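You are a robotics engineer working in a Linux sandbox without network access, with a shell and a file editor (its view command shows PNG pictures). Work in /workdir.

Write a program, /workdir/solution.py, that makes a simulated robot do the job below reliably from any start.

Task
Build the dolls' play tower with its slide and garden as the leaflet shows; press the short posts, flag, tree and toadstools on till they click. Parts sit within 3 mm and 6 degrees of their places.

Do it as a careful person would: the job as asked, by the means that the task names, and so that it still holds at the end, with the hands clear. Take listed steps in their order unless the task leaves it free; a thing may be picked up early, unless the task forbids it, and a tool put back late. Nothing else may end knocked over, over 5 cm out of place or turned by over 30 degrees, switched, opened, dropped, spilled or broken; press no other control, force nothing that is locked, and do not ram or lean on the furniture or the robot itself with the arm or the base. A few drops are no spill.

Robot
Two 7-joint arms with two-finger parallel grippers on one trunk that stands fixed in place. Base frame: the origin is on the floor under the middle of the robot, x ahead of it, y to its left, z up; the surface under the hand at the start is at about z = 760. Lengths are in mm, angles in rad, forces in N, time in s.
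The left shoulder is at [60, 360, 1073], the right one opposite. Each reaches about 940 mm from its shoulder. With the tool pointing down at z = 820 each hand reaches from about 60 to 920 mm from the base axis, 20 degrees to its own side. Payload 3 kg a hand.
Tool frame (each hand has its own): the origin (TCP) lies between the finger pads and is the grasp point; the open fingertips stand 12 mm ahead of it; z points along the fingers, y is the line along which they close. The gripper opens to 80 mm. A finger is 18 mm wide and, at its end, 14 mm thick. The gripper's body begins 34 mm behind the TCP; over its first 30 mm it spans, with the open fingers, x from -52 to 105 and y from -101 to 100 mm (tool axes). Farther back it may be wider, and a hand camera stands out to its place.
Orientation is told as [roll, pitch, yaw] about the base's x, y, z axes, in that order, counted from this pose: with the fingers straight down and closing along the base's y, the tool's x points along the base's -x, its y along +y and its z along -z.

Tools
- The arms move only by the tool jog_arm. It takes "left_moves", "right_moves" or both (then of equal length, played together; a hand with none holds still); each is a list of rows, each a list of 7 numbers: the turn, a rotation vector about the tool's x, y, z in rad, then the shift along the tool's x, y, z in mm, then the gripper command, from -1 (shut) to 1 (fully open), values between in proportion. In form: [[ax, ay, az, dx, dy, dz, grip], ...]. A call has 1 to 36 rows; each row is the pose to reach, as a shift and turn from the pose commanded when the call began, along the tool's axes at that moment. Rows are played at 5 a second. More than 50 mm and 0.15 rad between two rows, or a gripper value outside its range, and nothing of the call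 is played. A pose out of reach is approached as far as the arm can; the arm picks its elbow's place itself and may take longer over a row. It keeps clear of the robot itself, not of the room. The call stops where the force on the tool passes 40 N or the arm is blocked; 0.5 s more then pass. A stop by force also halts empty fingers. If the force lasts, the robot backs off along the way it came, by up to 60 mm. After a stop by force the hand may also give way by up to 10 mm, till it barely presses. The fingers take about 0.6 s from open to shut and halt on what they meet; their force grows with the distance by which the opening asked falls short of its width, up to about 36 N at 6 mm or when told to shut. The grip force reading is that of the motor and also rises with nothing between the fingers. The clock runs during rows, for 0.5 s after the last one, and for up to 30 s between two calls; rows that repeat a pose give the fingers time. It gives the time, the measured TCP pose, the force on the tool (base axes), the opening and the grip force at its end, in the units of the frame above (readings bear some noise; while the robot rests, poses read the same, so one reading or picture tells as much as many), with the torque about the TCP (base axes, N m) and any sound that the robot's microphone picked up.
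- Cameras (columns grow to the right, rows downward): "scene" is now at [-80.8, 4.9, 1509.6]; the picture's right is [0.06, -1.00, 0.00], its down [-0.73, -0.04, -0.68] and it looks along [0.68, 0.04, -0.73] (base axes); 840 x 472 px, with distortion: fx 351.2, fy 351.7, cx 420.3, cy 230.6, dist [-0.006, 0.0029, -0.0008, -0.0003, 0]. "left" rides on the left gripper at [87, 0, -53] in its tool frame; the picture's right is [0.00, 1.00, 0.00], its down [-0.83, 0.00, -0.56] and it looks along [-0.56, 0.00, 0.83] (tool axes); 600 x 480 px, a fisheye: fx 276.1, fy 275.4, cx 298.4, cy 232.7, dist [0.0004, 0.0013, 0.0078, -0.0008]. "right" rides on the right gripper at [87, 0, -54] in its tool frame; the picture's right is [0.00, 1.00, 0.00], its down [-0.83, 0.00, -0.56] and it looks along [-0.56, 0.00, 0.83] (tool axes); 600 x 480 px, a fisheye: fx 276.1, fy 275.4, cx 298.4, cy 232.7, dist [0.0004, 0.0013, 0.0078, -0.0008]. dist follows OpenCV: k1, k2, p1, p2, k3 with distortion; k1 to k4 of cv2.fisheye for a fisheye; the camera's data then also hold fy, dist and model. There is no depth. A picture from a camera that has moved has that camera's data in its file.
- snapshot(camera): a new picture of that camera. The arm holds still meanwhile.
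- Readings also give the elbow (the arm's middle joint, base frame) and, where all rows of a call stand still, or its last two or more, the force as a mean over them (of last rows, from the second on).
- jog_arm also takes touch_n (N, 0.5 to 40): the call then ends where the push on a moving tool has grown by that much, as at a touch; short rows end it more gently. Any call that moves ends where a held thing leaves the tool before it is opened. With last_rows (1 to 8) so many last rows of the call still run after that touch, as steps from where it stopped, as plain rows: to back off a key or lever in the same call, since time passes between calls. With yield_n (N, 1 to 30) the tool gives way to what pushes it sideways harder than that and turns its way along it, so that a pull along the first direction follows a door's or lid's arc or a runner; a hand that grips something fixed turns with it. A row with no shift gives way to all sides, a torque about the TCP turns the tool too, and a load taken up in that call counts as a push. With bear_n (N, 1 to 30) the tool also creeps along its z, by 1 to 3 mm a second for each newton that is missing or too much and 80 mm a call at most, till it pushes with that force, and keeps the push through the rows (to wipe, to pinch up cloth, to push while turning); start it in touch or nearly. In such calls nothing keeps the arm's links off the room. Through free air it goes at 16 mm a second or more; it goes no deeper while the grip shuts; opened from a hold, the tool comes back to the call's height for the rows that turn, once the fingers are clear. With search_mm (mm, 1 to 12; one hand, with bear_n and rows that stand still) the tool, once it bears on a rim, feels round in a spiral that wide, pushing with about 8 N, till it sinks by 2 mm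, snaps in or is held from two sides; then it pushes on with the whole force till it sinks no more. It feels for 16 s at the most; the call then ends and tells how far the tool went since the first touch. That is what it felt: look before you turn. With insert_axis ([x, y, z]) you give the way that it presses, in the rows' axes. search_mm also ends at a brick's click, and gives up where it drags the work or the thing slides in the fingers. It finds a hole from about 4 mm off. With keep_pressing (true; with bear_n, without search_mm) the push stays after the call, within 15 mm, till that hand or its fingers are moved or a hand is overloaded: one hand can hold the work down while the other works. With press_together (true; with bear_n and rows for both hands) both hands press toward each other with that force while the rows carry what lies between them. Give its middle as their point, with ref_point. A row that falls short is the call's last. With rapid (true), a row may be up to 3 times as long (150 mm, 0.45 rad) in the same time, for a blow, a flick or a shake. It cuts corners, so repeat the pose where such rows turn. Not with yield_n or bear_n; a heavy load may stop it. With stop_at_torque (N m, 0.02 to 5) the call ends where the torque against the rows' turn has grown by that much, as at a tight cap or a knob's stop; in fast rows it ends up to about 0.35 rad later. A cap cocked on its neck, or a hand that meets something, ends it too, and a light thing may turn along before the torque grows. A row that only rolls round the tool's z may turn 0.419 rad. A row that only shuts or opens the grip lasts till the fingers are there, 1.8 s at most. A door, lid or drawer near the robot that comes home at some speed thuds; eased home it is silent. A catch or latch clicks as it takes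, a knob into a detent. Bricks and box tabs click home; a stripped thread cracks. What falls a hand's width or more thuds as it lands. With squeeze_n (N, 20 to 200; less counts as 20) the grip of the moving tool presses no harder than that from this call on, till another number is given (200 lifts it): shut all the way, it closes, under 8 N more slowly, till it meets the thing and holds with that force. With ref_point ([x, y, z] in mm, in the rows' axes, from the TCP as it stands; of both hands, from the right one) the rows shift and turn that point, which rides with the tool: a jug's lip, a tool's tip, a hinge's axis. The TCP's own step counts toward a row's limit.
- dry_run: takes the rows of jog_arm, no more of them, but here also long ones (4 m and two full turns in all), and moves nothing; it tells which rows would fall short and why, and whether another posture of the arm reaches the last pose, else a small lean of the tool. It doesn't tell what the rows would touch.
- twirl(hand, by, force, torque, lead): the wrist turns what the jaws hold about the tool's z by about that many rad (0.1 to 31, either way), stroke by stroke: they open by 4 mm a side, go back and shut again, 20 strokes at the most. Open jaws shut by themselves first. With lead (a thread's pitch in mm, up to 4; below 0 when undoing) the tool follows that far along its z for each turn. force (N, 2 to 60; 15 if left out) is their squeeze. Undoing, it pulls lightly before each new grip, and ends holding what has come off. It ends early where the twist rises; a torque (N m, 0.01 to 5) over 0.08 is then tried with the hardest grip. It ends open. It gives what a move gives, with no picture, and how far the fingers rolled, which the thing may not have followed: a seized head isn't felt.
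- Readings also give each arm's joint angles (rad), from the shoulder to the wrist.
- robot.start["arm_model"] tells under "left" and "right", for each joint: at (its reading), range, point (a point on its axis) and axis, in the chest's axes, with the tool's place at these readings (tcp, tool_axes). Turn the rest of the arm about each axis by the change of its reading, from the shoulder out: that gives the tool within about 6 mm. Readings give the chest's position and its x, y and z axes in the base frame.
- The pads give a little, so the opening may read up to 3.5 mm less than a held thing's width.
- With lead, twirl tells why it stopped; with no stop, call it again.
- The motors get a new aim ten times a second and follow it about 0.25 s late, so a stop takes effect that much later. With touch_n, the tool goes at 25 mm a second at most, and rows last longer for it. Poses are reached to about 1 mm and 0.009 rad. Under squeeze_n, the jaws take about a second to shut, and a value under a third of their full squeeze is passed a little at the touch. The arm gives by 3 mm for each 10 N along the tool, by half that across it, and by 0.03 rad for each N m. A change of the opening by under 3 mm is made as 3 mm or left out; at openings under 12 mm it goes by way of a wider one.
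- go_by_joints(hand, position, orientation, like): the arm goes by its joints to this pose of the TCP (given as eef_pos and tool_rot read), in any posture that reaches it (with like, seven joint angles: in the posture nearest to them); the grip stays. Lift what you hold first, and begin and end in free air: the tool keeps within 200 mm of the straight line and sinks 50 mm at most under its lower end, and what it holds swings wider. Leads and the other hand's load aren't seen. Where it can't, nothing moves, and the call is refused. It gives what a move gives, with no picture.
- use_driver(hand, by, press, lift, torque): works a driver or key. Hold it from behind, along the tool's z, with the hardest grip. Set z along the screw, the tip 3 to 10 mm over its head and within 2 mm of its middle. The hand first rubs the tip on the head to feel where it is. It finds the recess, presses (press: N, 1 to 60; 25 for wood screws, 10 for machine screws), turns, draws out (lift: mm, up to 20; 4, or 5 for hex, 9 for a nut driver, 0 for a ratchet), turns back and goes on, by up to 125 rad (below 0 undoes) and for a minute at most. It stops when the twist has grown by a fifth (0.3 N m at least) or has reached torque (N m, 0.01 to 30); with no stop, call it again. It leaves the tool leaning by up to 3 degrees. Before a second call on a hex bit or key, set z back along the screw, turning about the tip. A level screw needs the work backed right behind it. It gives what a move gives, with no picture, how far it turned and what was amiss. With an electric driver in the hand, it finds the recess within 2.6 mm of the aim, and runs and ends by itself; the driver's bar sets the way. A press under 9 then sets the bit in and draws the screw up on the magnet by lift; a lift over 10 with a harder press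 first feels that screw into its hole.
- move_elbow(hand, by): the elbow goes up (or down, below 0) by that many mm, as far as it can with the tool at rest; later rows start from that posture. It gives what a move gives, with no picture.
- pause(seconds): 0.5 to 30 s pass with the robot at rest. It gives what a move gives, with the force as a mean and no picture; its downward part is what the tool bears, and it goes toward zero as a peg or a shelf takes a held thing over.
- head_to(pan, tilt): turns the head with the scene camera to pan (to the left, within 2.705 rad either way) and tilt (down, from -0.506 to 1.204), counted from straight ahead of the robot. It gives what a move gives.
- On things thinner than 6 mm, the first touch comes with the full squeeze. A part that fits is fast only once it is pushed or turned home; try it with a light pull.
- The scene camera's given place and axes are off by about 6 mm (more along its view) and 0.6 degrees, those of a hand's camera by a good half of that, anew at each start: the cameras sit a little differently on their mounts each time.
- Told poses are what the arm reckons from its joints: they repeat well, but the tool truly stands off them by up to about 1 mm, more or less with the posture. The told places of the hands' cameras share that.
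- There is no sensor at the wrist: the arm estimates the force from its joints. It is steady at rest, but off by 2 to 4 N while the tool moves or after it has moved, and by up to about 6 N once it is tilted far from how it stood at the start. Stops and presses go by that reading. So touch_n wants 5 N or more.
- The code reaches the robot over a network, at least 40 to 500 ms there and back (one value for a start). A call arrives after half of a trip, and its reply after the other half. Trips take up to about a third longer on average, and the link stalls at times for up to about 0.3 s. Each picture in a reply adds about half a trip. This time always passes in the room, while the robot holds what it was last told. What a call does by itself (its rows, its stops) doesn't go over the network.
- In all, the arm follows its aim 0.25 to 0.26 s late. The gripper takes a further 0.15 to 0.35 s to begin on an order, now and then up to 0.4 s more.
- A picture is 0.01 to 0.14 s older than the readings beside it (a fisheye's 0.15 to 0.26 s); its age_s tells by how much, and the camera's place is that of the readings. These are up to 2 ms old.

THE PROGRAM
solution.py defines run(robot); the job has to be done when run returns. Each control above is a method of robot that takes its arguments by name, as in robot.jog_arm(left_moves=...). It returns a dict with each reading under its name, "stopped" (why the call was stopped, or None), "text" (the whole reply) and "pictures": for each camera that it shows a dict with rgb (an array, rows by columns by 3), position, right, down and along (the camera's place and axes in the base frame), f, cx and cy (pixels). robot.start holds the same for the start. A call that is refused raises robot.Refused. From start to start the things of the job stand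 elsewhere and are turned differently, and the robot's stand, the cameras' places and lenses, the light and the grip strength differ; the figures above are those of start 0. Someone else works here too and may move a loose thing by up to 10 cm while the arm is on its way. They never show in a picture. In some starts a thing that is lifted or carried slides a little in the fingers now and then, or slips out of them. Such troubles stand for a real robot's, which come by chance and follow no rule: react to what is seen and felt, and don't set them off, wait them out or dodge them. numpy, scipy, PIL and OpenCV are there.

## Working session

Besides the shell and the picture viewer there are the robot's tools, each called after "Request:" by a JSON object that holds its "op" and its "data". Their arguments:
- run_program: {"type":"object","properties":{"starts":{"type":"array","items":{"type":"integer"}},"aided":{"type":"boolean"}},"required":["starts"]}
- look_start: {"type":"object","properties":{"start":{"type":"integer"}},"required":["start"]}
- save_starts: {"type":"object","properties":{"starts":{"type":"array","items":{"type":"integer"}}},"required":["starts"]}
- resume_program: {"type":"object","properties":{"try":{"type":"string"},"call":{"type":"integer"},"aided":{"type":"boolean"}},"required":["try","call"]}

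Start 0 reads:
clock: 0.0
left_eef_pos: [552.8, 373.3, 1053.1]
left_tool_rot: [0.0, 0.002, -0.002]
left_ft_force: [0.0, 0.0, 0.0]
left_wrist_torque: [0.0, 0.0, 0.0]
left_width: 80.0
left_grip_force: 0.1
left_joint angles: [-0.016, -0.141, -0.01, 2.281, -0.002, 1.004, -0.026]
left_elbow: [97.0, 361.0, 1397.1]
right_eef_pos: [625.8, -111.5, 1074.5]
right_tool_rot: [0.0, -0.002, -0.002]
right_ft_force: [0.0, 0.0, 0.0]
right_wrist_torque: [0.0, 0.0, 0.0]
right_width: 80.0
right_grip_force: 0.0
right_joint angles: [0.316, 0.209, 0.106, 1.789, -0.024, 1.143, 0.431]
right_elbow: [196.1, -305.8, 1365.0]
chest position: [0.0, -0.1, 1073.0]
chest axes: [[1.0, -0.0002, 0.0], [0.0002, 1.0, 0.0], [0.0, 0.0, 1.0]]
head pan, tilt: [0.058, 0.826]
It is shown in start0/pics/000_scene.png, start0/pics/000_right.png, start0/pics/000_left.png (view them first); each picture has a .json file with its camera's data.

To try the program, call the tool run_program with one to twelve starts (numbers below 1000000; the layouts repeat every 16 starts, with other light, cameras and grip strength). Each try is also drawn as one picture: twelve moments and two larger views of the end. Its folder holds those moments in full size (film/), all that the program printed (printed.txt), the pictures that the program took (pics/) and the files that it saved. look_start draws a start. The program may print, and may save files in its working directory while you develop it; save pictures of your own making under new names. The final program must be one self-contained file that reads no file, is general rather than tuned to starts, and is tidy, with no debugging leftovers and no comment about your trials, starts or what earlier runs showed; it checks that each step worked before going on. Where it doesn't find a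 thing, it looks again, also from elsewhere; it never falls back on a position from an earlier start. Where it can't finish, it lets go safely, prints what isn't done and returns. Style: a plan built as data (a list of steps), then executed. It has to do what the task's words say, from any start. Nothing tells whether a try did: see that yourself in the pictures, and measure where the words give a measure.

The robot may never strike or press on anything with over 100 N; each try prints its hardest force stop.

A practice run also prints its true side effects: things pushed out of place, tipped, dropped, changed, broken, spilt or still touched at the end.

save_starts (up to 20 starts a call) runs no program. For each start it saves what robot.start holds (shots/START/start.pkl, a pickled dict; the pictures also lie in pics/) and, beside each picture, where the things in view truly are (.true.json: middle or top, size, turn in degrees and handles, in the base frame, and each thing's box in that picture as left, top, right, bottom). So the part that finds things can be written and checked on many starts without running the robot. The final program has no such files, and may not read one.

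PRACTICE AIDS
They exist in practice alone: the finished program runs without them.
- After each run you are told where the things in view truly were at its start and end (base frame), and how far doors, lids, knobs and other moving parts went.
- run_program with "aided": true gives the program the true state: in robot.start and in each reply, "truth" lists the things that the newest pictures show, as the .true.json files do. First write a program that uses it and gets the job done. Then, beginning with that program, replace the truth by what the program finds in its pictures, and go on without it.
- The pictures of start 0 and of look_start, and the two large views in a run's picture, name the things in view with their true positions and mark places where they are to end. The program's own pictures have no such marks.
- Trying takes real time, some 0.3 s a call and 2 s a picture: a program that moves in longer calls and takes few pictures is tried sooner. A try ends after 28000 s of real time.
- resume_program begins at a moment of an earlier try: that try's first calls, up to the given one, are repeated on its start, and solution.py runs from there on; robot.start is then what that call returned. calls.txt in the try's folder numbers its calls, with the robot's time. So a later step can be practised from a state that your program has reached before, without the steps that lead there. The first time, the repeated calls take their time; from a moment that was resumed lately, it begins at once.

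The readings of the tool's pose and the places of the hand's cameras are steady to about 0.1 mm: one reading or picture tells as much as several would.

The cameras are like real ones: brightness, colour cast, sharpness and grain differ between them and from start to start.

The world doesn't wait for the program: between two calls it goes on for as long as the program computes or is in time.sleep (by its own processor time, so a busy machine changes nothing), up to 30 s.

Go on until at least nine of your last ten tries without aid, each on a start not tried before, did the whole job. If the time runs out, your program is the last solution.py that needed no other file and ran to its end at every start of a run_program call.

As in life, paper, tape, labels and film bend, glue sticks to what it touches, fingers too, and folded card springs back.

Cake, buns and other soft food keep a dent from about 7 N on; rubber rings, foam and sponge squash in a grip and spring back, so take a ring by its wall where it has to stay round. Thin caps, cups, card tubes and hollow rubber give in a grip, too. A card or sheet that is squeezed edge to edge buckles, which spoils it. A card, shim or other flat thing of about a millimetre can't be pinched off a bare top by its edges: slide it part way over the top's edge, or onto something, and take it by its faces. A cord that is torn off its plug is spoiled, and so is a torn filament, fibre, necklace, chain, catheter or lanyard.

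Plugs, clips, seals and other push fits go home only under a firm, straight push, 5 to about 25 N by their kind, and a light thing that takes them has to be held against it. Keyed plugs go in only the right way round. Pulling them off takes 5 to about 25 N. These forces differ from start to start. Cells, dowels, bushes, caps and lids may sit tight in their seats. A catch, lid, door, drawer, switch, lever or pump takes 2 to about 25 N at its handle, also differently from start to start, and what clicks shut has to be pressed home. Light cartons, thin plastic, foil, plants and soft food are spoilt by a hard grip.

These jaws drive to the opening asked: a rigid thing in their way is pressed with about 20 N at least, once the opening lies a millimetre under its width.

```bash
cd /workdir; ls -laR . | head -50; cat start0/pics/*.json; nproc; free -g; python3 -c "import cv2, scipy, numpy; print(cv2.__version__, scipy.__version__, numpy.__version__)"; python3 --version
```

```text
.:
total 16
drwxr-xr-x  4 agent agent 4096 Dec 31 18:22 .
drwxr-xr-x 22 root  root  4096 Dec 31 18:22 ..
drwxr-xr-x  2 agent agent 4096 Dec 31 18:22 pics
drwxr-xr-x  3 agent agent 4096 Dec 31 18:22 start0

./pics:
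total 8
drwxr-xr-x 2 agent agent 4096 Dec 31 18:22 .
drwxr-xr-x 4 agent agent 4096 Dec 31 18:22 ..

./start0:
total 12
drwxr-xr-x 3 agent agent 4096 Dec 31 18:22 .
drwxr-xr-x 4 agent agent 4096 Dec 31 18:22 ..
drwxr-xr-x 2 agent agent 4096 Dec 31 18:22 pics

./start0/pics:
total 1308
drwxr-xr-x 2 agent agent   4096 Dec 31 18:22 .
drwxr-xr-x 3 agent agent   4096 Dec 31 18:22 ..
-rw-r--r-- 1 agent agent    269 Jan  1  1970 000_left.json
-rw-r--r-- 1 agent agent 398338 Jan  1  1970 000_left.png
-rw-r--r-- 1 agent agent    271 Jan  1  1970 000_right.json
-rw-r--r-- 1 agent agent 404762 Jan  1  1970 000_right.png
-rw-r--r-- 1 agent agent    273 Jan  1  1970 000_scene.json
-rw-r--r-- 1 agent agent 511659 Jan  1  1970 000_scene.png
{"position": [465.5, 373.4, 1106.8], "right": [-0.0007, 1.0, 0.0001], "down": [0.8266, 0.0005, 0.5628], "along": [0.5628, 0.0005, -0.8266], "f": 276.1, "cx": 298.4, "cy": 232.7, "fy": 275.4, "dist": [0.0004, 0.0013, 0.0078, -0.0008], "model": "fisheye", "age_s": 0.212}{"position": [539.7, -111.0, 1128.3], "right": [-0.0003, 1.0, -0.0001], "down": [0.8255, 0.0003, 0.5645], "along": [0.5645, 0.0001, -0.8255], "f": 276.1, "cx": 298.4, "cy": 232.7, "fy": 275.4, "dist": [0.0004, 0.0013, 0.0078, -0.0008], "model": "fisheye", "age_s": 0.222}{"position": [-80.8, 4.9, 1509.6], "right": [0.0578, -0.9983, 0.0], "down": [-0.7331, -0.0424, -0.6788], "along": [0.6776, 0.0392, -0.7344], "f": 351.2, "cx": 420.3, "cy": 230.6, "fy": 351.7, "dist": [-0.006, 0.0029, -0.0008, -0.0003, 0], "model": "radial", "age_s": 0.054}2
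               total        used        free      shared  buff/cache   available
Mem:               3           0           3           0           0           3
Swap:              0           0           0
4.12.0 1.16.1 2.3.5
Python 3.13.15
```

View /workdir/start0/pics/000_scene.png

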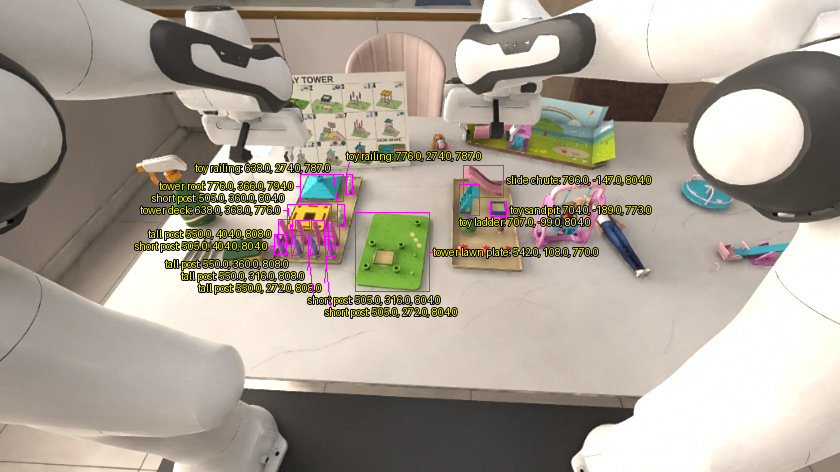

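View /workdir/start0/pics/000_right.png

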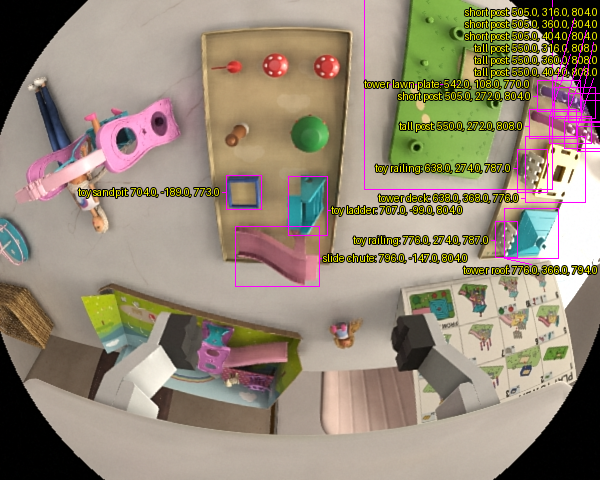

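View /workdir/start0/pics/000_left.png

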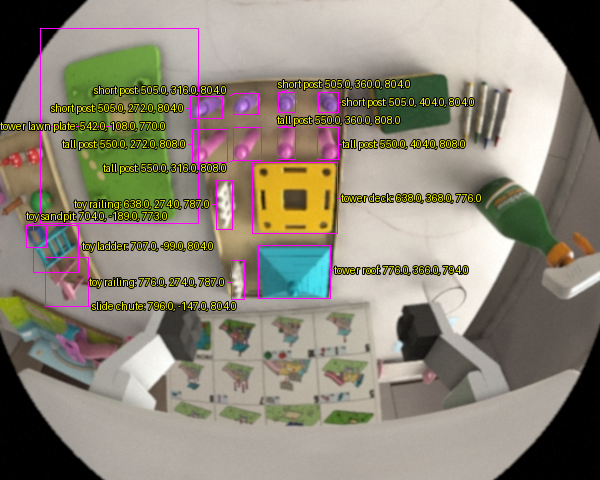

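Request:
{"op": "save_starts", "data": {"starts": [0,1,2,3,4,5,6,7,8,9,10,11,12,13,14,15]}}

```text
shots/0: start.pkl, pics/000_scene.true.json, pics/000_right.true.json, pics/000_left.true.json
shots/1: start.pkl, pics/000_scene.true.json, pics/000_right.true.json, pics/000_left.true.json
shots/2: start.pkl, pics/000_scene.true.json, pics/000_right.true.json, pics/000_left.true.json
shots/3: start.pkl, pics/000_scene.true.json, pics/000_right.true.json, pics/000_left.true.json
shots/4: start.pkl, pics/000_scene.true.json, pics/000_right.true.json, pics/000_left.true.json
shots/5: start.pkl, pics/000_scene.true.json, pics/000_right.true.json, pics/000_left.true.json
shots/6: start.pkl, pics/000_scene.true.json, pics/000_right.true.json, pics/000_left.true.json
shots/7: start.pkl, pics/000_scene.true.json, pics/000_right.true.json, pics/000_left.true.json
shots/8: start.pkl, pics/000_scene.true.json, pics/000_right.true.json, pics/000_left.true.json
shots/9: start.pkl, pics/000_scene.true.json, pics/000_right.true.json, pics/000_left.true.json
shots/10: start.pkl, pics/000_scene.true.json, pics/000_right.true.json, pics/000_left.true.json
shots/11: start.pkl, pics/000_scene.true.json, pics/000_right.true.json, pics/000_left.true.json
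shots/12: start.pkl, pics/000_scene.true.json, pics/000_right.true.json, pics/000_left.true.json
shots/13: start.pkl, pics/000_scene.true.json, pics/000_right.true.json, pics/000_left.true.json
shots/14: start.pkl, pics/000_scene.true.json, pics/000_right.true.json, pics/000_left.true.json
shots/15: start.pkl, pics/000_scene.true.json, pics/000_right.true.json, pics/000_left.true.json
```

Request:
{"op": "look_start", "data": {"start": 1}}

```text
clock: 0.0
left_eef_pos: [502.8, 199.5, 1092.8]
left_tool_rot: [0.0, -0.002, -0.002]
left_ft_force: [0.0, 0.0, 0.0]
left_wrist_torque: [0.0, 0.0, 0.0]
left_width: 80.2
left_grip_force: 0.2
left_joint angles: [0.202, -0.248, 0.136, 2.285, 0.037, 1.101, 0.318]
left_elbow: [59.2, 349.1, 1399.0]
right_eef_pos: [571.5, -356.9, 999.7]
right_tool_rot: [0.0, 0.0, 0.0]
right_ft_force: [0.0, 0.0, 0.0]
right_wrist_torque: [0.0, 0.0, 0.0]
right_width: 80.2
right_grip_force: 0.0
right_joint angles: [0.014, -0.019, -0.007, 2.29, 0.0, 0.871, 0.007]
right_elbow: [135.9, -359.8, 1390.9]
chest position: [-0.0, 0.1, 1072.8]
chest axes: [[1.0, -0.0002, 0.0], [0.0002, 1.0, 0.0], [0.0, 0.0, 1.0]]
head pan, tilt: [0.101, 0.815]
pictures: runs/002_start1/pics/000_scene.png, runs/002_start1/pics/000_right.png, runs/002_start1/pics/000_left.png
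```

```bash
cd /workdir; ls -R shots/0 runs; for c in scene right left; do cat shots/0/pics/000_$c.true.json; echo; done; python3 -c "
import pickle
d=pickle.load(open('shots/0/start.pkl','rb'))
for k,v in d.items():
    if k!='pictures': print(k,':',v)
for k,v in d['pictures'].items():
    print(k,{a:(b if a!='rgb' else b.shape) for a,b in v.items()})
"
```

```text
runs:
002_start1

runs/002_start1:
pics

runs/002_start1/pics:
000_left.json
000_left.png
000_right.json
000_right.png
000_scene.json
000_scene.png

shots/0:
pics
start.pkl

shots/0/pics:
000_left.json
000_left.png
000_left.true.json
000_right.json
000_right.png
000_right.true.json
000_scene.json
000_scene.png
000_scene.true.json
{"time_s": 0.0, "things": [{"name": "tower lawn plate", "centre": [542.0, 108.0, 770.0], "size": [260.0, 170.0, 20.0], "yaw": -3.0, "tilt": 0, "foot_top_z": [760.0, 780.0], "box": [355, 212, 429, 291]}, {"name": "toy sandpit", "centre": [704.0, -189.0, 773.0], "size": [44.0, 44.0, 18.0], "yaw": -91.0, "tilt": 0, "foot_top_z": [764.0, 782.0], "box": [490, 201, 506, 216]}, {"name": "tall post", "centre": [550.0, 404.0, 808.0], "size": [17.0, 17.0, 89.0], "yaw": -90.0, "tilt": 0, "foot_top_z": [764.0, 853.0], "box": [278, 219, 292, 244]}, {"name": "tall post", "centre": [550.0, 360.0, 808.0], "size": [17.0, 17.0, 89.0], "yaw": -90.0, "tilt": 0, "foot_top_z": [764.0, 853.0], "box": [295, 220, 309, 245]}, {"name": "tall post", "centre": [550.0, 316.0, 808.0], "size": [17.0, 17.0, 89.0], "yaw": -90.0, "tilt": 0, "foot_top_z": [764.0, 853.0], "box": [311, 220, 324, 245]}, {"name": "tall post", "centre": [550.0, 272.0, 808.0], "size": [17.0, 17.0, 89.0], "yaw": -90.0, "tilt": 0, "foot_top_z": [764.0, 853.0], "box": [328, 221, 339, 246]}, {"name": "tower deck", "centre": [638.0, 368.0, 776.0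], "size": [104.0, 104.0, 9.0], "yaw": -90.0, "tilt": 0, "foot_top_z": [772.0, 780.0], "box": [287, 204, 331, 231]}, {"name": "slide chute", "centre": [796.0, -147.0, 804.0], "size": [127.0, 50.0, 79.0], "yaw": -91.0, "tilt": 0, "foot_top_z": [764.0, 843.0], "box": [463, 165, 503, 197]}, {"name": "toy ladder", "centre": [707.0, -99.0, 804.0], "size": [51.0, 48.0, 79.0], "yaw": 89.0, "tilt": 0, "foot_top_z": [764.0, 843.0], "box": [459, 184, 479, 215]}, {"name": "toy railing", "centre": [638.0, 274.0, 787.0], "size": [56.0, 6.0, 42.0], "yaw": 0.0, "tilt": 0, "foot_top_z": [765.0, 808.0], "box": [337, 204, 344, 226]}, {"name": "toy railing", "centre": [776.0, 274.0, 787.0], "size": [56.0, 6.0, 42.0], "yaw": 0.0, "tilt": 0, "foot_top_z": [765.0, 808.0], "box": [346, 174, 352, 194]}, {"name": "tower roof", "centre": [776.0, 366.0, 794.0], "size": [112.0, 112.0, 60.0], "yaw": -90.0, "tilt": 0, "foot_top_z": [764.0, 824.0], "box": [300, 174, 343, 201]}, {"name": "short post", "centre": [505.0, 404.0, 804.0], "size": [16.0, 16.0, 79.0], "yaw": -90.0, "tilt": 0, "foot_top_z": [765.0, 844.0], "box": [274, 234, 286, 254]}, {"name": "short post", "centre": [505.0, 360.0, 804.0], "size": [16.0, 16.0, 79.0], "yaw": -90.0, "tilt": 0, "foot_top_z": [765.0, 844.0], "box": [291, 235, 303, 255]}, {"name": "short post", "centre": [505.0, 316.0, 804.0], "size": [16.0, 16.0, 79.0], "yaw": -90.0, "tilt": 0, "foot_top_z": [765.0, 844.0], "box": [308, 235, 319, 255]}, {"name": "short post", "centre": [505.0, 272.0, 804.0], "size": [16.0, 16.0, 79.0], "yaw": -90.0, "tilt": 0, "foot_top_z": [765.0, 844.0], "box": [325, 236, 335, 256]}]}
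{"time_s": 0.0, "things": [{"name": "tower lawn plate", "centre": [542.0, 108.0, 770.0], "size": [260.0, 170.0, 20.0], "yaw": -3.0, "tilt": 0, "foot_top_z": [760.0, 780.0], "box": [364, -23, 552, 189]}, {"name": "toy sandpit", "centre": [704.0, -189.0, 773.0], "size": [44.0, 44.0, 18.0], "yaw": -91.0, "tilt": 0, "foot_top_z": [764.0, 782.0], "box": [226, 175, 261, 209]}, {"name": "tall post", "centre": [550.0, 404.0, 808.0], "size": [17.0, 17.0, 89.0], "yaw": -90.0, "tilt": 0, "foot_top_z": [764.0, 853.0], "box": [577, 126, 610, 151]}, {"name": "tall post", "centre": [550.0, 360.0, 808.0], "size": [17.0, 17.0, 89.0], "yaw": -90.0, "tilt": 0, "foot_top_z": [764.0, 853.0], "box": [564, 121, 604, 148]}, {"name": "tall post", "centre": [550.0, 316.0, 808.0], "size": [17.0, 17.0, 89.0], "yaw": -90.0, "tilt": 0, "foot_top_z": [764.0, 853.0], "box": [549, 116, 591, 143]}, {"name": "tall post", "centre": [550.0, 272.0, 808.0], "size": [17.0, 17.0, 89.0], "yaw": -90.0, "tilt": 0, "foot_top_z": [764.0, 853.0], "box": [529, 109, 576, 138]}, {"name": "tower deck", "centre": [638.0, 368.0, 776.0], "size": [104.0, 104.0, 9.0], "yaw": -90.0, "tilt": 0, "foot_top_z": [772.0, 780.0], "box": [525, 136, 585, 202]}, {"name": "slide chute", "centre": [796.0, -147.0, 804.0], "size": [127.0, 50.0, 79.0], "yaw": -91.0, "tilt": 0, "foot_top_z": [764.0, 843.0], "box": [235, 226, 319, 286]}, {"name": "toy ladder", "centre": [707.0, -99.0, 804.0], "size": [51.0, 48.0, 79.0], "yaw": 89.0, "tilt": 0, "foot_top_z": [764.0, 843.0], "box": [288, 176, 327, 235]}, {"name": "toy railing", "centre": [638.0, 274.0, 787.0], "size": [56.0, 6.0, 42.0], "yaw": 0.0, "tilt": 0, "foot_top_z": [765.0, 808.0], "box": [517, 149, 547, 192]}, {"name": "toy railing", "centre": [776.0, 274.0, 787.0], "size": [56.0, 6.0, 42.0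], "yaw": 0.0, "tilt": 0, "foot_top_z": [765.0, 808.0], "box": [495, 221, 517, 257]}, {"name": "tower roof", "centre": [776.0, 366.0, 794.0], "size": [112.0, 112.0, 60.0], "yaw": -90.0, "tilt": 0, "foot_top_z": [764.0, 824.0], "box": [504, 208, 558, 258]}, {"name": "short post", "centre": [505.0, 404.0, 804.0], "size": [16.0, 16.0, 79.0], "yaw": -90.0, "tilt": 0, "foot_top_z": [765.0, 844.0], "box": [581, 100, 605, 122]}, {"name": "short post", "centre": [505.0, 360.0, 804.0], "size": [16.0, 16.0, 79.0], "yaw": -90.0, "tilt": 0, "foot_top_z": [765.0, 844.0], "box": [568, 93, 605, 122]}, {"name": "short post", "centre": [505.0, 316.0, 804.0], "size": [16.0, 16.0, 79.0], "yaw": -90.0, "tilt": 0, "foot_top_z": [765.0, 844.0], "box": [554, 87, 595, 118]}, {"name": "short post", "centre": [505.0, 272.0, 804.0], "size": [16.0, 16.0, 79.0], "yaw": -90.0, "tilt": 0, "foot_top_z": [765.0, 844.0], "box": [537, 80, 580, 111]}]}
{"time_s": 0.0, "things": [{"name": "tower lawn plate", "centre": [542.0, 108.0, 770.0], "size": [260.0, 170.0, 20.0], "yaw": -3.0, "tilt": 0, "foot_top_z": [760.0, 780.0], "box": [40, 28, 198, 223]}, {"name": "toy sandpit", "centre": [704.0, -189.0, 773.0], "size": [44.0, 44.0, 18.0], "yaw": -91.0, "tilt": 0, "foot_top_z": [764.0, 782.0], "box": [26, 225, 46, 247]}, {"name": "tall post", "centre": [550.0, 404.0, 808.0], "size": [17.0, 17.0, 89.0], "yaw": -90.0, "tilt": 0, "foot_top_z": [764.0, 853.0], "box": [317, 127, 338, 159]}, {"name": "tall post", "centre": [550.0, 360.0, 808.0], "size": [17.0, 17.0, 89.0], "yaw": -90.0, "tilt": 0, "foot_top_z": [764.0, 853.0], "box": [277, 127, 295, 159]}, {"name": "tall post", "centre": [550.0, 316.0, 808.0], "size": [17.0, 17.0, 89.0], "yaw": -90.0, "tilt": 0, "foot_top_z": [764.0, 853.0], "box": [233, 127, 261, 160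]}, {"name": "tall post", "centre": [550.0, 272.0, 808.0], "size": [17.0, 17.0, 89.0], "yaw": -90.0, "tilt": 0, "foot_top_z": [764.0, 853.0], "box": [192, 129, 227, 162]}, {"name": "tower deck", "centre": [638.0, 368.0, 776.0], "size": [104.0, 104.0, 9.0], "yaw": -90.0, "tilt": 0, "foot_top_z": [772.0, 780.0], "box": [252, 162, 337, 233]}, {"name": "slide chute", "centre": [796.0, -147.0, 804.0], "size": [127.0, 50.0, 79.0], "yaw": -91.0, "tilt": 0, "foot_top_z": [764.0, 843.0], "box": [45, 257, 88, 306]}, {"name": "toy ladder", "centre": [707.0, -99.0, 804.0], "size": [51.0, 48.0, 79.0], "yaw": 89.0, "tilt": 0, "foot_top_z": [764.0, 843.0], "box": [33, 225, 78, 272]}, {"name": "toy railing", "centre": [638.0, 274.0, 787.0], "size": [56.0, 6.0, 42.0], "yaw": 0.0, "tilt": 0, "foot_top_z": [765.0, 808.0], "box": [216, 180, 232, 229]}, {"name": "toy railing", "centre": [776.0, 274.0, 787.0], "size": [56.0, 6.0, 42.0], "yaw": 0.0, "tilt": 0, "foot_top_z": [765.0, 808.0], "box": [231, 260, 244, 299]}, {"name": "tower roof", "centre": [776.0, 366.0, 794.0], "size": [112.0, 112.0, 60.0], "yaw": -90.0, "tilt": 0, "foot_top_z": [764.0, 824.0], "box": [258, 245, 330, 298]}, {"name": "short post", "centre": [505.0, 404.0, 804.0], "size": [16.0, 16.0, 79.0], "yaw": -90.0, "tilt": 0, "foot_top_z": [765.0, 844.0], "box": [318, 92, 338, 112]}, {"name": "short post", "centre": [505.0, 360.0, 804.0], "size": [16.0, 16.0, 79.0], "yaw": -90.0, "tilt": 0, "foot_top_z": [765.0, 844.0], "box": [278, 92, 295, 112]}, {"name": "short post", "centre": [505.0, 316.0, 804.0], "size": [16.0, 16.0, 79.0], "yaw": -90.0, "tilt": 0, "foot_top_z": [765.0, 844.0], "box": [233, 93, 258, 114]}, {"name": "short post", "centre": [505.0, 272.0, 804.0], "size": [16.0, 16.0, 79.0], "yaw": -90.0, "tilt": 0, "foot_top_z":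 [765.0, 844.0], "box": [190, 96, 222, 118]}]}
stopped : None
text : clock: 0.0
left_eef_pos: [552.8, 373.3, 1053.1]
left_tool_rot: [0.0, 0.002, -0.002]
left_ft_force: [0.0, 0.0, 0.0]
left_wrist_torque: [0.0, 0.0, 0.0]
left_width: 80.0
left_grip_force: 0.1
left_joint angles: [-0.016, -0.141, -0.01, 2.281, -0.002, 1.004, -0.026]
left_elbow: [97.0, 361.0, 1397.1]
right_eef_pos: [625.8, -111.5, 1074.5]
right_tool_rot: [0.0, -0.002, -0.002]
right_ft_force: [0.0, 0.0, 0.0]
right_wrist_torque: [0.0, 0.0, 0.0]
right_width: 80.0
right_grip_force: 0.0
right_joint angles: [0.316, 0.209, 0.106, 1.789, -0.024, 1.143, 0.431]
right_elbow: [196.1, -305.8, 1365.0]
chest position: [0.0, -0.1, 1073.0]
chest axes: [[1.0, -0.0002, 0.0], [0.0002, 1.0, 0.0], [0.0, 0.0, 1.0]]
head pan, tilt: [0.058, 0.826]
clock : 0.0
left_eef_pos : [552.8, 373.3, 1053.1]
left_tool_rot : [0.0, 0.002, -0.002]
left_ft_force : [0.0, 0.0, 0.0]
left_wrist_torque : [0.0, 0.0, 0.0]
left_width : 80.0
left_grip_force : 0.1
left_joint angles : [-0.016, -0.141, -0.01, 2.281, -0.002, 1.004, -0.026]
left_elbow : [97.0, 361.0, 1397.1]
right_eef_pos : [625.8, -111.5, 1074.5]
right_tool_rot : [0.0, -0.002, -0.002]
right_ft_force : [0.0, 0.0, 0.0]
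right_wrist_torque : [0.0, 0.0, 0.0]
right_width : 80.0
right_grip_force : 0.0
right_joint angles : [0.316, 0.209, 0.106, 1.789, -0.024, 1.143, 0.431]
right_elbow : [196.1, -305.8, 1365.0]
chest position : [0.0, -0.1, 1073.0]
chest axes : [[1.0, -0.0002, 0.0], [0.0002, 1.0, 0.0], [0.0, 0.0, 1.0]]
head pan, tilt : [0.058, 0.826]
arm_model : {'left': {'at': [-0.01658, -0.14155, -0.01012, 2.2808, -0.00262, 1.00339, -0.02601], 'range': [[-2.86234, 2.86234], [-1.72788, 1.72788], [-2.86234, 2.86234], [0.10472, 3.03687], [-2.86234, 2.86234], [-0.57596, 3.12414], [-3.64774, 2.07694]], 'point': [[60.0, 360.0, 0.0], [60.0, 360.0, 0.0], [15.4, 359.3, 312.8], [97.1, 361.4, 324.5], [465.0, 371.0, 187.3], [465.0, 371.0, 187.3], [552.8, 373.3, 80.2]], 'axis': [[0.0, 0.0, -1.0], [-0.0165, 0.9999, 0.0], [0.141, 0.0023, -0.99], [-0.0265, 0.9997, -0.0014], [-0.8424, -0.0215, 0.5383], [-0.0251, 0.9997, 0.0007], [0.0012, -0.0007, 1.0]], 'slides': [False, False, False, False, False, False, False], 'tcp': [552.7, 373.3, -19.8], 'tool_axes': [[-1.0, 0.0009, 0.0012], [0.0009, 1.0, 0.0007], [-0.0012, 0.0007, -1.0]]}, 'right': {'at': [0.31643, 0.20892, 0.10594, 1.78914, -0.02443, 1.14354, 0.4311], 'range': [[-2.86234, 2.86234], [-1.72788, 1.72788], [-2.86234, 2.86234], [0.10472, 3.03687], [-2.86234, 2.86234], [-0.57596, 3.12414], [-3.64774, 2.07694]], 'point': [[60.0, -360.0, 0.0], [60.0, -360.0, 0.0], [122.3, -339.6, 309.1], [195.8, -306.3, 292.1], [545.5, -148.1, 208.5], [545.5, -148.1, 208.5], [625.6, -111.4, 101.6]], 'axis': [[0.0, 0.0, 1.0], [-0.3112, 0.9503, 0.0], [0.1971, 0.0646, 0.9783], [-0.4078, 0.9128, 0.0219], [0.8276, 0.3797, -0.4133], [-0.4171, 0.9089, -0.0002], [0.0011, 0.0003, -1.0]], 'slides': [False, False, False, False, False, False, False], 'tcp': [625.7, -111.4, 1.6], 'tool_axes':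 [[-1.0, 0.0009, -0.0011], [0.0009, 1.0, 0.0003], [0.0011, 0.0003, -1.0]]}}
scene {'position': array([ -80.8,    4.9, 1509.6]), 'right': array([ 0.0578, -0.9983,  0.    ]), 'down': array([-0.7331, -0.0424, -0.6788]), 'along': array([ 0.6776,  0.0392, -0.7344]), 'f': 351.2, 'cx': 420.3, 'cy': 230.6, 'fy': 351.7, 'dist': array([-0.006 ,  0.0029, -0.0008, -0.0003,  0.    ]), 'model': 'radial', 'age_s': 0.054, 'rgb': (472, 840, 3)}
right {'position': array([ 539.7, -111. , 1128.3]), 'right': array([-3.e-04,  1.e+00, -1.e-04]), 'down': array([8.255e-01, 3.000e-04, 5.645e-01]), 'along': array([ 5.645e-01,  1.000e-04, -8.255e-01]), 'f': 276.1, 'cx': 298.4, 'cy': 232.7, 'fy': 275.4, 'dist': array([ 0.0004,  0.0013,  0.0078, -0.0008]), 'model': 'fisheye', 'age_s': 0.222, 'rgb': (480, 600, 3)}
left {'position': array([ 465.5,  373.4, 1106.8]), 'right': array([-7.e-04,  1.e+00,  1.e-04]), 'down': array([8.266e-01, 5.000e-04, 5.628e-01]), 'along': array([ 5.628e-01,  5.000e-04, -8.266e-01]), 'f': 276.1, 'cx': 298.4, 'cy': 232.7, 'fy': 275.4, 'dist': array([ 0.0004,  0.0013,  0.0078, -0.0008]), 'model': 'fisheye', 'age_s': 0.212, 'rgb': (480, 600, 3)}
```

View /workdir/runs/002_start1/pics/000_scene.png

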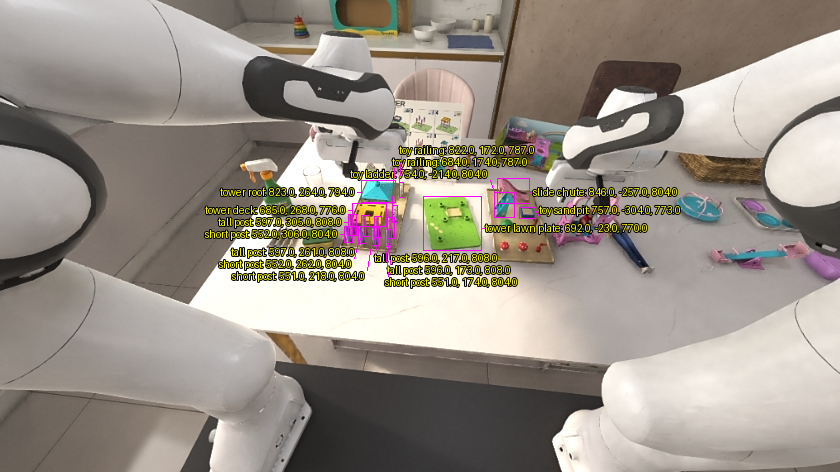

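```bash
cd /workdir; python3 -c "
import json,glob
for s in range(16):
    seen={}
    for c in ['scene','left','right']:
        for t in json.load(open(f'shots/{s}/pics/000_{c}.true.json'))['things']:
            seen[(t['name'],tuple(t['centre']))]=t
    print('start',s)
    for k,t in sorted(seen.items()):
        print('   ',t['name'],t['centre'],t['size'],t['yaw'],t['foot_top_z'], {a:b for a,b in t.items() if a not in('name','centre','size','yaw','foot_top_z','box','tilt')})
" | head -150
python3 -c "
import cv2,numpy as np
ims=[cv2.imread(f'/workdir/shots/{s}/pics/000_scene.png')[40:330,180:680] for s in range(16)]
for k in range(2):
    g=np.vstack([np.hstack(ims[k*8+r*2:k*8+r*2+2]) for r in range(4)])
    g=cv2.resize(g,None,fx=1.5,fy=1.5,interpolation=cv2.INTER_CUBIC)
    cv2.imwrite(f'/workdir/pics/all{k}.png',g)
"
```

```text
start 0
    short post [505.0, 272.0, 804.0] [16.0, 16.0, 79.0] -90.0 [765.0, 844.0] {}
    short post [505.0, 316.0, 804.0] [16.0, 16.0, 79.0] -90.0 [765.0, 844.0] {}
    short post [505.0, 360.0, 804.0] [16.0, 16.0, 79.0] -90.0 [765.0, 844.0] {}
    short post [505.0, 404.0, 804.0] [16.0, 16.0, 79.0] -90.0 [765.0, 844.0] {}
    slide chute [796.0, -147.0, 804.0] [127.0, 50.0, 79.0] -91.0 [764.0, 843.0] {}
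    tall post [550.0, 272.0, 808.0] [17.0, 17.0, 89.0] -90.0 [764.0, 853.0] {}
    tall post [550.0, 316.0, 808.0] [17.0, 17.0, 89.0] -90.0 [764.0, 853.0] {}
    tall post [550.0, 360.0, 808.0] [17.0, 17.0, 89.0] -90.0 [764.0, 853.0] {}
    tall post [550.0, 404.0, 808.0] [17.0, 17.0, 89.0] -90.0 [764.0, 853.0] {}
    tower deck [638.0, 368.0, 776.0] [104.0, 104.0, 9.0] -90.0 [772.0, 780.0] {}
    tower lawn plate [542.0, 108.0, 770.0] [260.0, 170.0, 20.0] -3.0 [760.0, 780.0] {}
    tower roof [776.0, 366.0, 794.0] [112.0, 112.0, 60.0] -90.0 [764.0, 824.0] {}
    toy ladder [707.0, -99.0, 804.0] [51.0, 48.0, 79.0] 89.0 [764.0, 843.0] {}
    toy railing [638.0, 274.0, 787.0] [56.0, 6.0, 42.0] 0.0 [765.0, 808.0] {}
    toy railing [776.0, 274.0, 787.0] [56.0, 6.0, 42.0] 0.0 [765.0, 808.0] {}
    toy sandpit [704.0, -189.0, 773.0] [44.0, 44.0, 18.0] -91.0 [764.0, 782.0] {}
start 1
    short post [551.0, 174.0, 804.0] [16.0, 16.0, 79.0] -91.0 [765.0, 844.0] {}
    short post [551.0, 218.0, 804.0] [16.0, 16.0, 79.0] -91.0 [765.0, 844.0] {}
    short post [552.0, 262.0, 804.0] [16.0, 16.0, 79.0] -91.0 [765.0, 844.0] {}
    short post [552.0, 306.0, 804.0] [16.0, 16.0, 79.0] -91.0 [765.0, 844.0] {}
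    slide chute [846.0, -257.0, 804.0] [127.0, 50.0, 79.0] -88.0 [764.0, 843.0] {}
    tall post [596.0, 173.0, 808.0] [17.0, 17.0, 89.0] -91.0 [764.0, 853.0] {}
    tall post [596.0, 217.0, 808.0] [17.0, 17.0, 89.0] -91.0 [764.0, 853.0] {}
    tall post [597.0, 261.0, 808.0] [17.0, 17.0, 89.0] -91.0 [764.0, 853.0] {}
    tall post [597.0, 305.0, 808.0] [17.0, 17.0, 89.0] -91.0 [764.0, 853.0] {}
    tower deck [685.0, 268.0, 776.0] [104.0, 104.0, 9.0] -91.0 [772.0, 780.0] {}
    tower lawn plate [692.0, -23.0, 770.0] [260.0, 170.0, 20.0] -167.0 [760.0, 780.0] {}
    tower roof [823.0, 264.0, 794.0] [112.0, 112.0, 60.0] -91.0 [764.0, 824.0] {}
    toy ladder [754.0, -214.0, 804.0] [51.0, 48.0, 79.0] 92.0 [764.0, 843.0] {}
    toy railing [684.0, 174.0, 787.0] [56.0, 6.0, 42.0] -1.0 [765.0, 808.0] {}
    toy railing [822.0, 172.0, 787.0] [56.0, 6.0, 42.0] -1.0 [765.0, 808.0] {}
    toy sandpit [757.0, -304.0, 773.0] [44.0, 44.0, 18.0] -88.0 [764.0, 782.0] {}
start 2
    short post [555.0, 272.0, 804.0] [16.0, 16.0, 79.0] -90.0 [765.0, 844.0] {}
    short post [555.0, 316.0, 804.0] [16.0, 16.0, 79.0] -90.0 [765.0, 844.0] {}
    short post [555.0, 360.0, 804.0] [16.0, 16.0, 79.0] -90.0 [765.0, 844.0] {}
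    short post [555.0, 404.0, 804.0] [16.0, 16.0, 79.0] -90.0 [765.0, 844.0] {}
    slide chute [859.0, -128.0, 804.0] [127.0, 50.0, 79.0] -87.0 [764.0, 843.0] {}
    tall post [600.0, 272.0, 808.0] [17.0, 17.0, 89.0] -90.0 [764.0, 853.0] {}
    tall post [600.0, 316.0, 808.0] [17.0, 17.0, 89.0] -90.0 [764.0, 853.0] {}
    tall post [600.0, 360.0, 808.0] [17.0, 17.0, 89.0] -90.0 [764.0, 853.0] {}
    tall post [600.0, 404.0, 808.0] [17.0, 17.0, 89.0] -90.0 [764.0, 853.0] {}
    tower deck [688.0, 368.0, 776.0] [104.0, 104.0, 9.0] -90.0 [772.0, 780.0] {}
    tower lawn plate [557.0, 105.0, 770.0] [260.0, 170.0, 20.0] 161.0 [760.0, 780.0] {}
    tower roof [826.0, 366.0, 794.0] [112.0, 112.0, 60.0] -90.0 [764.0, 824.0] {}
    toy ladder [767.0, -87.0, 804.0] [51.0, 48.0, 79.0] 93.0 [764.0, 843.0] {}
    toy railing [688.0, 274.0, 787.0] [56.0, 6.0, 42.0] 0.0 [765.0, 808.0] {}
    toy railing [826.0, 274.0, 787.0] [56.0, 6.0, 42.0] 0.0 [765.0, 808.0] {}
    toy sandpit [772.0, -177.0, 773.0] [44.0, 44.0, 18.0] -87.0 [764.0, 782.0] {}
start 3
    short post [576.0, 169.0, 804.0] [16.0, 16.0, 79.0] -90.0 [765.0, 844.0] {}
    short post [576.0, 213.0, 804.0] [16.0, 16.0, 79.0] -90.0 [765.0, 844.0] {}
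    short post [576.0, 257.0, 804.0] [16.0, 16.0, 79.0] -90.0 [765.0, 844.0] {}
    short post [576.0, 301.0, 804.0] [16.0, 16.0, 79.0] -90.0 [765.0, 844.0] {}
    slide chute [854.0, -255.0, 804.0] [127.0, 50.0, 79.0] -88.0 [764.0, 843.0] {}
    tall post [621.0, 169.0, 808.0] [17.0, 17.0, 89.0] -90.0 [764.0, 853.0] {}
    tall post [621.0, 213.0, 808.0] [17.0, 17.0, 89.0] -90.0 [764.0, 853.0] {}
    tall post [621.0, 257.0, 808.0] [17.0, 17.0, 89.0] -90.0 [764.0, 853.0] {}
    tall post [621.0, 301.0, 808.0] [17.0, 17.0, 89.0] -90.0 [764.0, 853.0] {}
    tower deck [709.0, 265.0, 776.0] [104.0, 104.0, 9.0] -90.0 [772.0, 780.0] {}
    tower lawn plate [706.0, -9.0, 770.0] [260.0, 170.0, 20.0] -24.0 [760.0, 780.0] {}
    tower roof [847.0, 262.0, 794.0] [112.0, 112.0, 60.0] -90.0 [764.0, 824.0] {}
    toy ladder [762.0, -213.0, 804.0] [51.0, 48.0, 79.0] 92.0 [764.0, 843.0] {}
    toy railing [709.0, 171.0, 787.0] [56.0, 6.0, 42.0] 0.0 [765.0, 808.0] {}
    toy railing [847.0, 170.0, 787.0] [56.0, 6.0, 42.0] 0.0 [765.0, 808.0] {}
    toy sandpit [766.0, -303.0, 773.0] [44.0, 44.0, 18.0] -88.0 [764.0, 782.0] {}
start 4
    short post [555.0, 122.0, 804.0] [16.0, 16.0, 79.0] -90.0 [765.0, 844.0] {}
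    short post [555.0, 166.0, 804.0] [16.0, 16.0, 79.0] -90.0 [765.0, 844.0] {}
    short post [555.0, 210.0, 804.0] [16.0, 16.0, 79.0] -90.0 [765.0, 844.0] {}
    short post [555.0, 254.0, 804.0] [16.0, 16.0, 79.0] -90.0 [765.0, 844.0] {}
    slide chute [849.0, -319.0, 804.0] [127.0, 50.0, 79.0] -91.0 [764.0, 843.0] {}
    tall post [600.0, 122.0, 808.0] [17.0, 17.0, 89.0] -90.0 [764.0, 853.0] {}
    tall post [600.0, 166.0, 808.0] [17.0, 17.0, 89.0] -90.0 [764.0, 853.0] {}
    tall post [600.0, 210.0, 808.0] [17.0, 17.0, 89.0] -90.0 [764.0, 853.0] {}
    tall post [600.0, 254.0, 808.0] [17.0, 17.0, 89.0] -90.0 [764.0, 853.0] {}
    tower deck [688.0, 218.0, 776.0] [104.0, 104.0, 9.0] -90.0 [772.0, 780.0] {}
    tower lawn plate [630.0, -60.0, 770.0] [260.0, 170.0, 20.0] -90.0 [760.0, 780.0] {}
    tower roof [826.0, 216.0, 794.0] [112.0, 112.0, 60.0] -90.0 [764.0, 824.0] {}
    toy ladder [760.0, -271.0, 804.0] [51.0, 48.0, 79.0] 89.0 [764.0, 843.0] {}
    toy railing [688.0, 124.0, 787.0] [56.0, 6.0, 42.0] 0.0 [765.0, 808.0] {}
    toy railing [826.0, 124.0, 787.0] [56.0, 6.0, 42.0] 0.0 [765.0, 808.0] {}
    toy sandpit [758.0, -362.0, 773.0] [44.0, 44.0, 18.0] -91.0 [764.0, 782.0] {}
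start 5
    short post [606.0, 246.0, 804.0] [16.0, 16.0, 79.0] -89.0 [765.0, 844.0] {}
    short post [607.0, 202.0, 804.0] [16.0, 16.0, 79.0] -89.0 [765.0, 844.0] {}
    short post [608.0, 114.0, 804.0] [16.0, 16.0, 79.0] -89.0 [765.0, 844.0] {}
    short post [608.0, 158.0, 804.0] [16.0, 16.0, 79.0] -89.0 [765.0, 844.0] {}
    slide chute [903.0, -256.0, 804.0] [127.0, 50.0, 79.0] -84.0 [764.0, 843.0] {}
    tall post [651.0, 247.0, 808.0] [17.0, 17.0, 89.0] -89.0 [764.0, 853.0] {}
    tall post [652.0, 203.0, 808.0] [17.0, 17.0, 89.0] -89.0 [764.0, 853.0] {}
    tall post [653.0, 115.0, 808.0] [17.0, 17.0, 89.0] -89.0 [764.0, 853.0] {}
    tall post [653.0, 159.0, 808.0] [17.0, 17.0, 89.0] -89.0 [764.0, 853.0] {}
    tower deck [740.0, 213.0, 776.0] [104.0, 104.0, 9.0] -89.0 [772.0, 780.0] {}
    tower lawn plate [630.0, -26.0, 770.0] [260.0, 170.0, 20.0] 2.0 [760.0, 780.0] {}
    tower roof [878.0, 213.0, 794.0] [112.0, 112.0, 60.0] -89.0 [764.0, 824.0] {}
    toy ladder [809.0, -220.0, 804.0] [51.0, 48.0, 79.0] 96.0 [764.0, 843.0] {}
    toy railing [741.0, 119.0, 787.0] [56.0, 6.0, 42.0] 1.0 [765.0, 808.0] {}
    toy railing [879.0, 121.0, 787.0] [56.0, 6.0, 42.0] 1.0 [765.0, 808.0] {}
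    toy sandpit [819.0, -310.0, 773.0] [44.0, 44.0, 18.0] -84.0 [764.0, 782.0] {}
start 6
    short post [553.0, 217.0, 804.0] [16.0, 16.0, 79.0] -91.0 [765.0, 844.0] {}
    short post [554.0, 261.0, 804.0] [16.0, 16.0, 79.0] -91.0 [765.0, 844.0] {}
    short post [554.0, 305.0, 804.0] [16.0, 16.0, 79.0] -91.0 [765.0, 844.0] {}
    short post [555.0, 349.0, 804.0] [16.0, 16.0, 79.0] -91.0 [765.0, 844.0] {}
    slide chute [845.0, -208.0, 804.0] [127.0, 50.0, 79.0] -90.0 [764.0, 843.0] {}
    tall post [598.0, 216.0, 808.0] [17.0, 17.0, 89.0] -91.0 [764.0, 853.0] {}
    tall post [599.0, 260.0, 808.0] [17.0, 17.0, 89.0] -91.0 [764.0, 853.0] {}
    tall post [599.0, 304.0, 808.0] [17.0, 17.0, 89.0] -91.0 [764.0, 853.0] {}
    tall post [600.0, 348.0, 808.0] [17.0, 17.0, 89.0] -91.0 [764.0, 853.0] {}
    tower deck [687.0, 311.0, 776.0] [104.0, 104.0, 9.0] -91.0 [772.0, 780.0] {}
    tower lawn plate [613.0, 36.0, 770.0] [260.0, 170.0, 20.0] -91.0 [760.0, 780.0] {}
    tower roof [825.0, 307.0, 794.0] [112.0, 112.0, 60.0] -91.0 [764.0, 824.0] {}
    toy ladder [755.0, -162.0, 804.0] [51.0, 48.0, 79.0] 90.0 [764.0, 843.0] {}
    toy railing [686.0, 217.0, 787.0] [56.0, 6.0, 42.0] -1.0 [765.0, 808.0] {}
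    toy railing [824.0, 215.0, 787.0] [56.0, 6.0, 42.0] -1.0 [765.0, 808.0] {}
    toy sandpit [755.0, -252.0, 773.0] [44.0, 44.0, 18.0] -90.0 [764.0, 782.0] {}
start 7
    short post [555.0, 122.0, 804.0] [16.0, 16.0, 79.0] -90.0 [765.0, 844.0] {}
    short post [555.0, 166.0, 804.0] [16.0, 16.0, 79.0] -90.0 [765.0, 844.0] {}
    short post [555.0, 210.0, 804.0] [16.0, 16.0, 79.0] -90.0 [765.0, 844.0] {}
    short post [555.0, 254.0, 804.0] [16.0, 16.0, 79.0] -90.0 [765.0, 844.0] {}
    slide chute [852.0, -298.0, 804.0] [127.0, 50.0, 79.0] -87.0 [764.0, 843.0] {}
    tall post [600.0, 122.0, 808.0] [17.0, 17.0, 89.0] -90.0 [764.0, 853.0] {}
    tall post [600.0, 166.0, 808.0] [17.0, 17.0, 89.0] -90.0 [764.0, 853.0] {}
    tall post [600.0, 210.0, 808.0] [17.0, 17.0, 89.0] -90.0 [764.0, 853.0] {}
    tall post [600.0, 254.0, 808.0] [17.0, 17.0, 89.0] -90.0 [764.0, 853.0] {}
    tower deck [688.0, 218.0, 776.0] [104.0, 104.0, 9.0] -90.0 [772.0, 780.0] {}
    tower lawn plate [614.0, -60.0, 770.0] [260.0, 170.0, 20.0] -175.0 [760.0, 780.0] {}
    tower roof [826.0, 216.0, 794.0] [112.0, 112.0, 60.0] -90.0 [764.0, 824.0] {}
    toy ladder [760.0, -257.0, 804.0] [51.0, 48.0, 79.0] 93.0 [764.0, 843.0] {}
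    toy railing [688.0, 124.0, 787.0] [56.0, 6.0, 42.0] 0.0 [765.0, 808.0] {}
    toy railing [826.0, 124.0, 787.0] [56.0, 6.0, 42.0] 0.0 [765.0, 808.0] {}
    toy sandpit [765.0, -348.0, 773.0] [44.0, 44.0, 18.0] -87.0 [764.0, 782.0] {}
start 8
    short post [553.0, 265.0, 804.0] [16.0, 16.0, 79.0] -90.0 [765.0, 844.0] {}
    short post [553.0, 309.0, 804.0] [16.0, 16.0, 79.0] -90.0 [765.0, 844.0] {}
    short post [553.0, 353.0, 804.0] [16.0, 16.0, 79.0] -90.0 [765.0, 844.0] {}
    short post [553.0, 397.0, 804.0] [16.0, 16.0, 79.0] -90.0 [765.0, 844.0] {}
    slide chute [859.0, -153.0, 804.0] [127.0, 50.0, 79.0] -94.0 [764.0, 843.0] {}
    tall post [598.0, 265.0, 808.0] [17.0, 17.0, 89.0] -90.0 [764.0, 853.0] {}
    tall post [598.0, 309.0, 808.0] [17.0, 17.0, 89.0] -90.0 [764.0, 853.0] {}
    tall post [598.0, 353.0, 808.0] [17.0, 17.0, 89.0] -90.0 [764.0, 853.0] {}
    tall post [598.0, 397.0, 808.0] [17.0, 17.0, 89.0] -90.0 [764.0, 853.0] {}
    tower deck [686.0, 361.0, 776.0] [104.0, 104.0, 9.0] -90.0 [772.0, 780.0] {}
    tower lawn plate [697.0, 87.0, 770.0] [260.0, 170.0, 20.0] 177.0 [760.0, 780.0] {}
    tower roof [824.0, 360.0, 794.0] [112.0, 112.0, 60.0] -90.0 [764.0, 824.0] {}
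    toy ladder [773.0, -101.0, 804.0] [51.0, 48.0, 79.0] 86.0 [764.0, 843.0] {}Exception ignored on flushing sys.stdout:
BrokenPipeError: [Errno 32] Broken pipe
```

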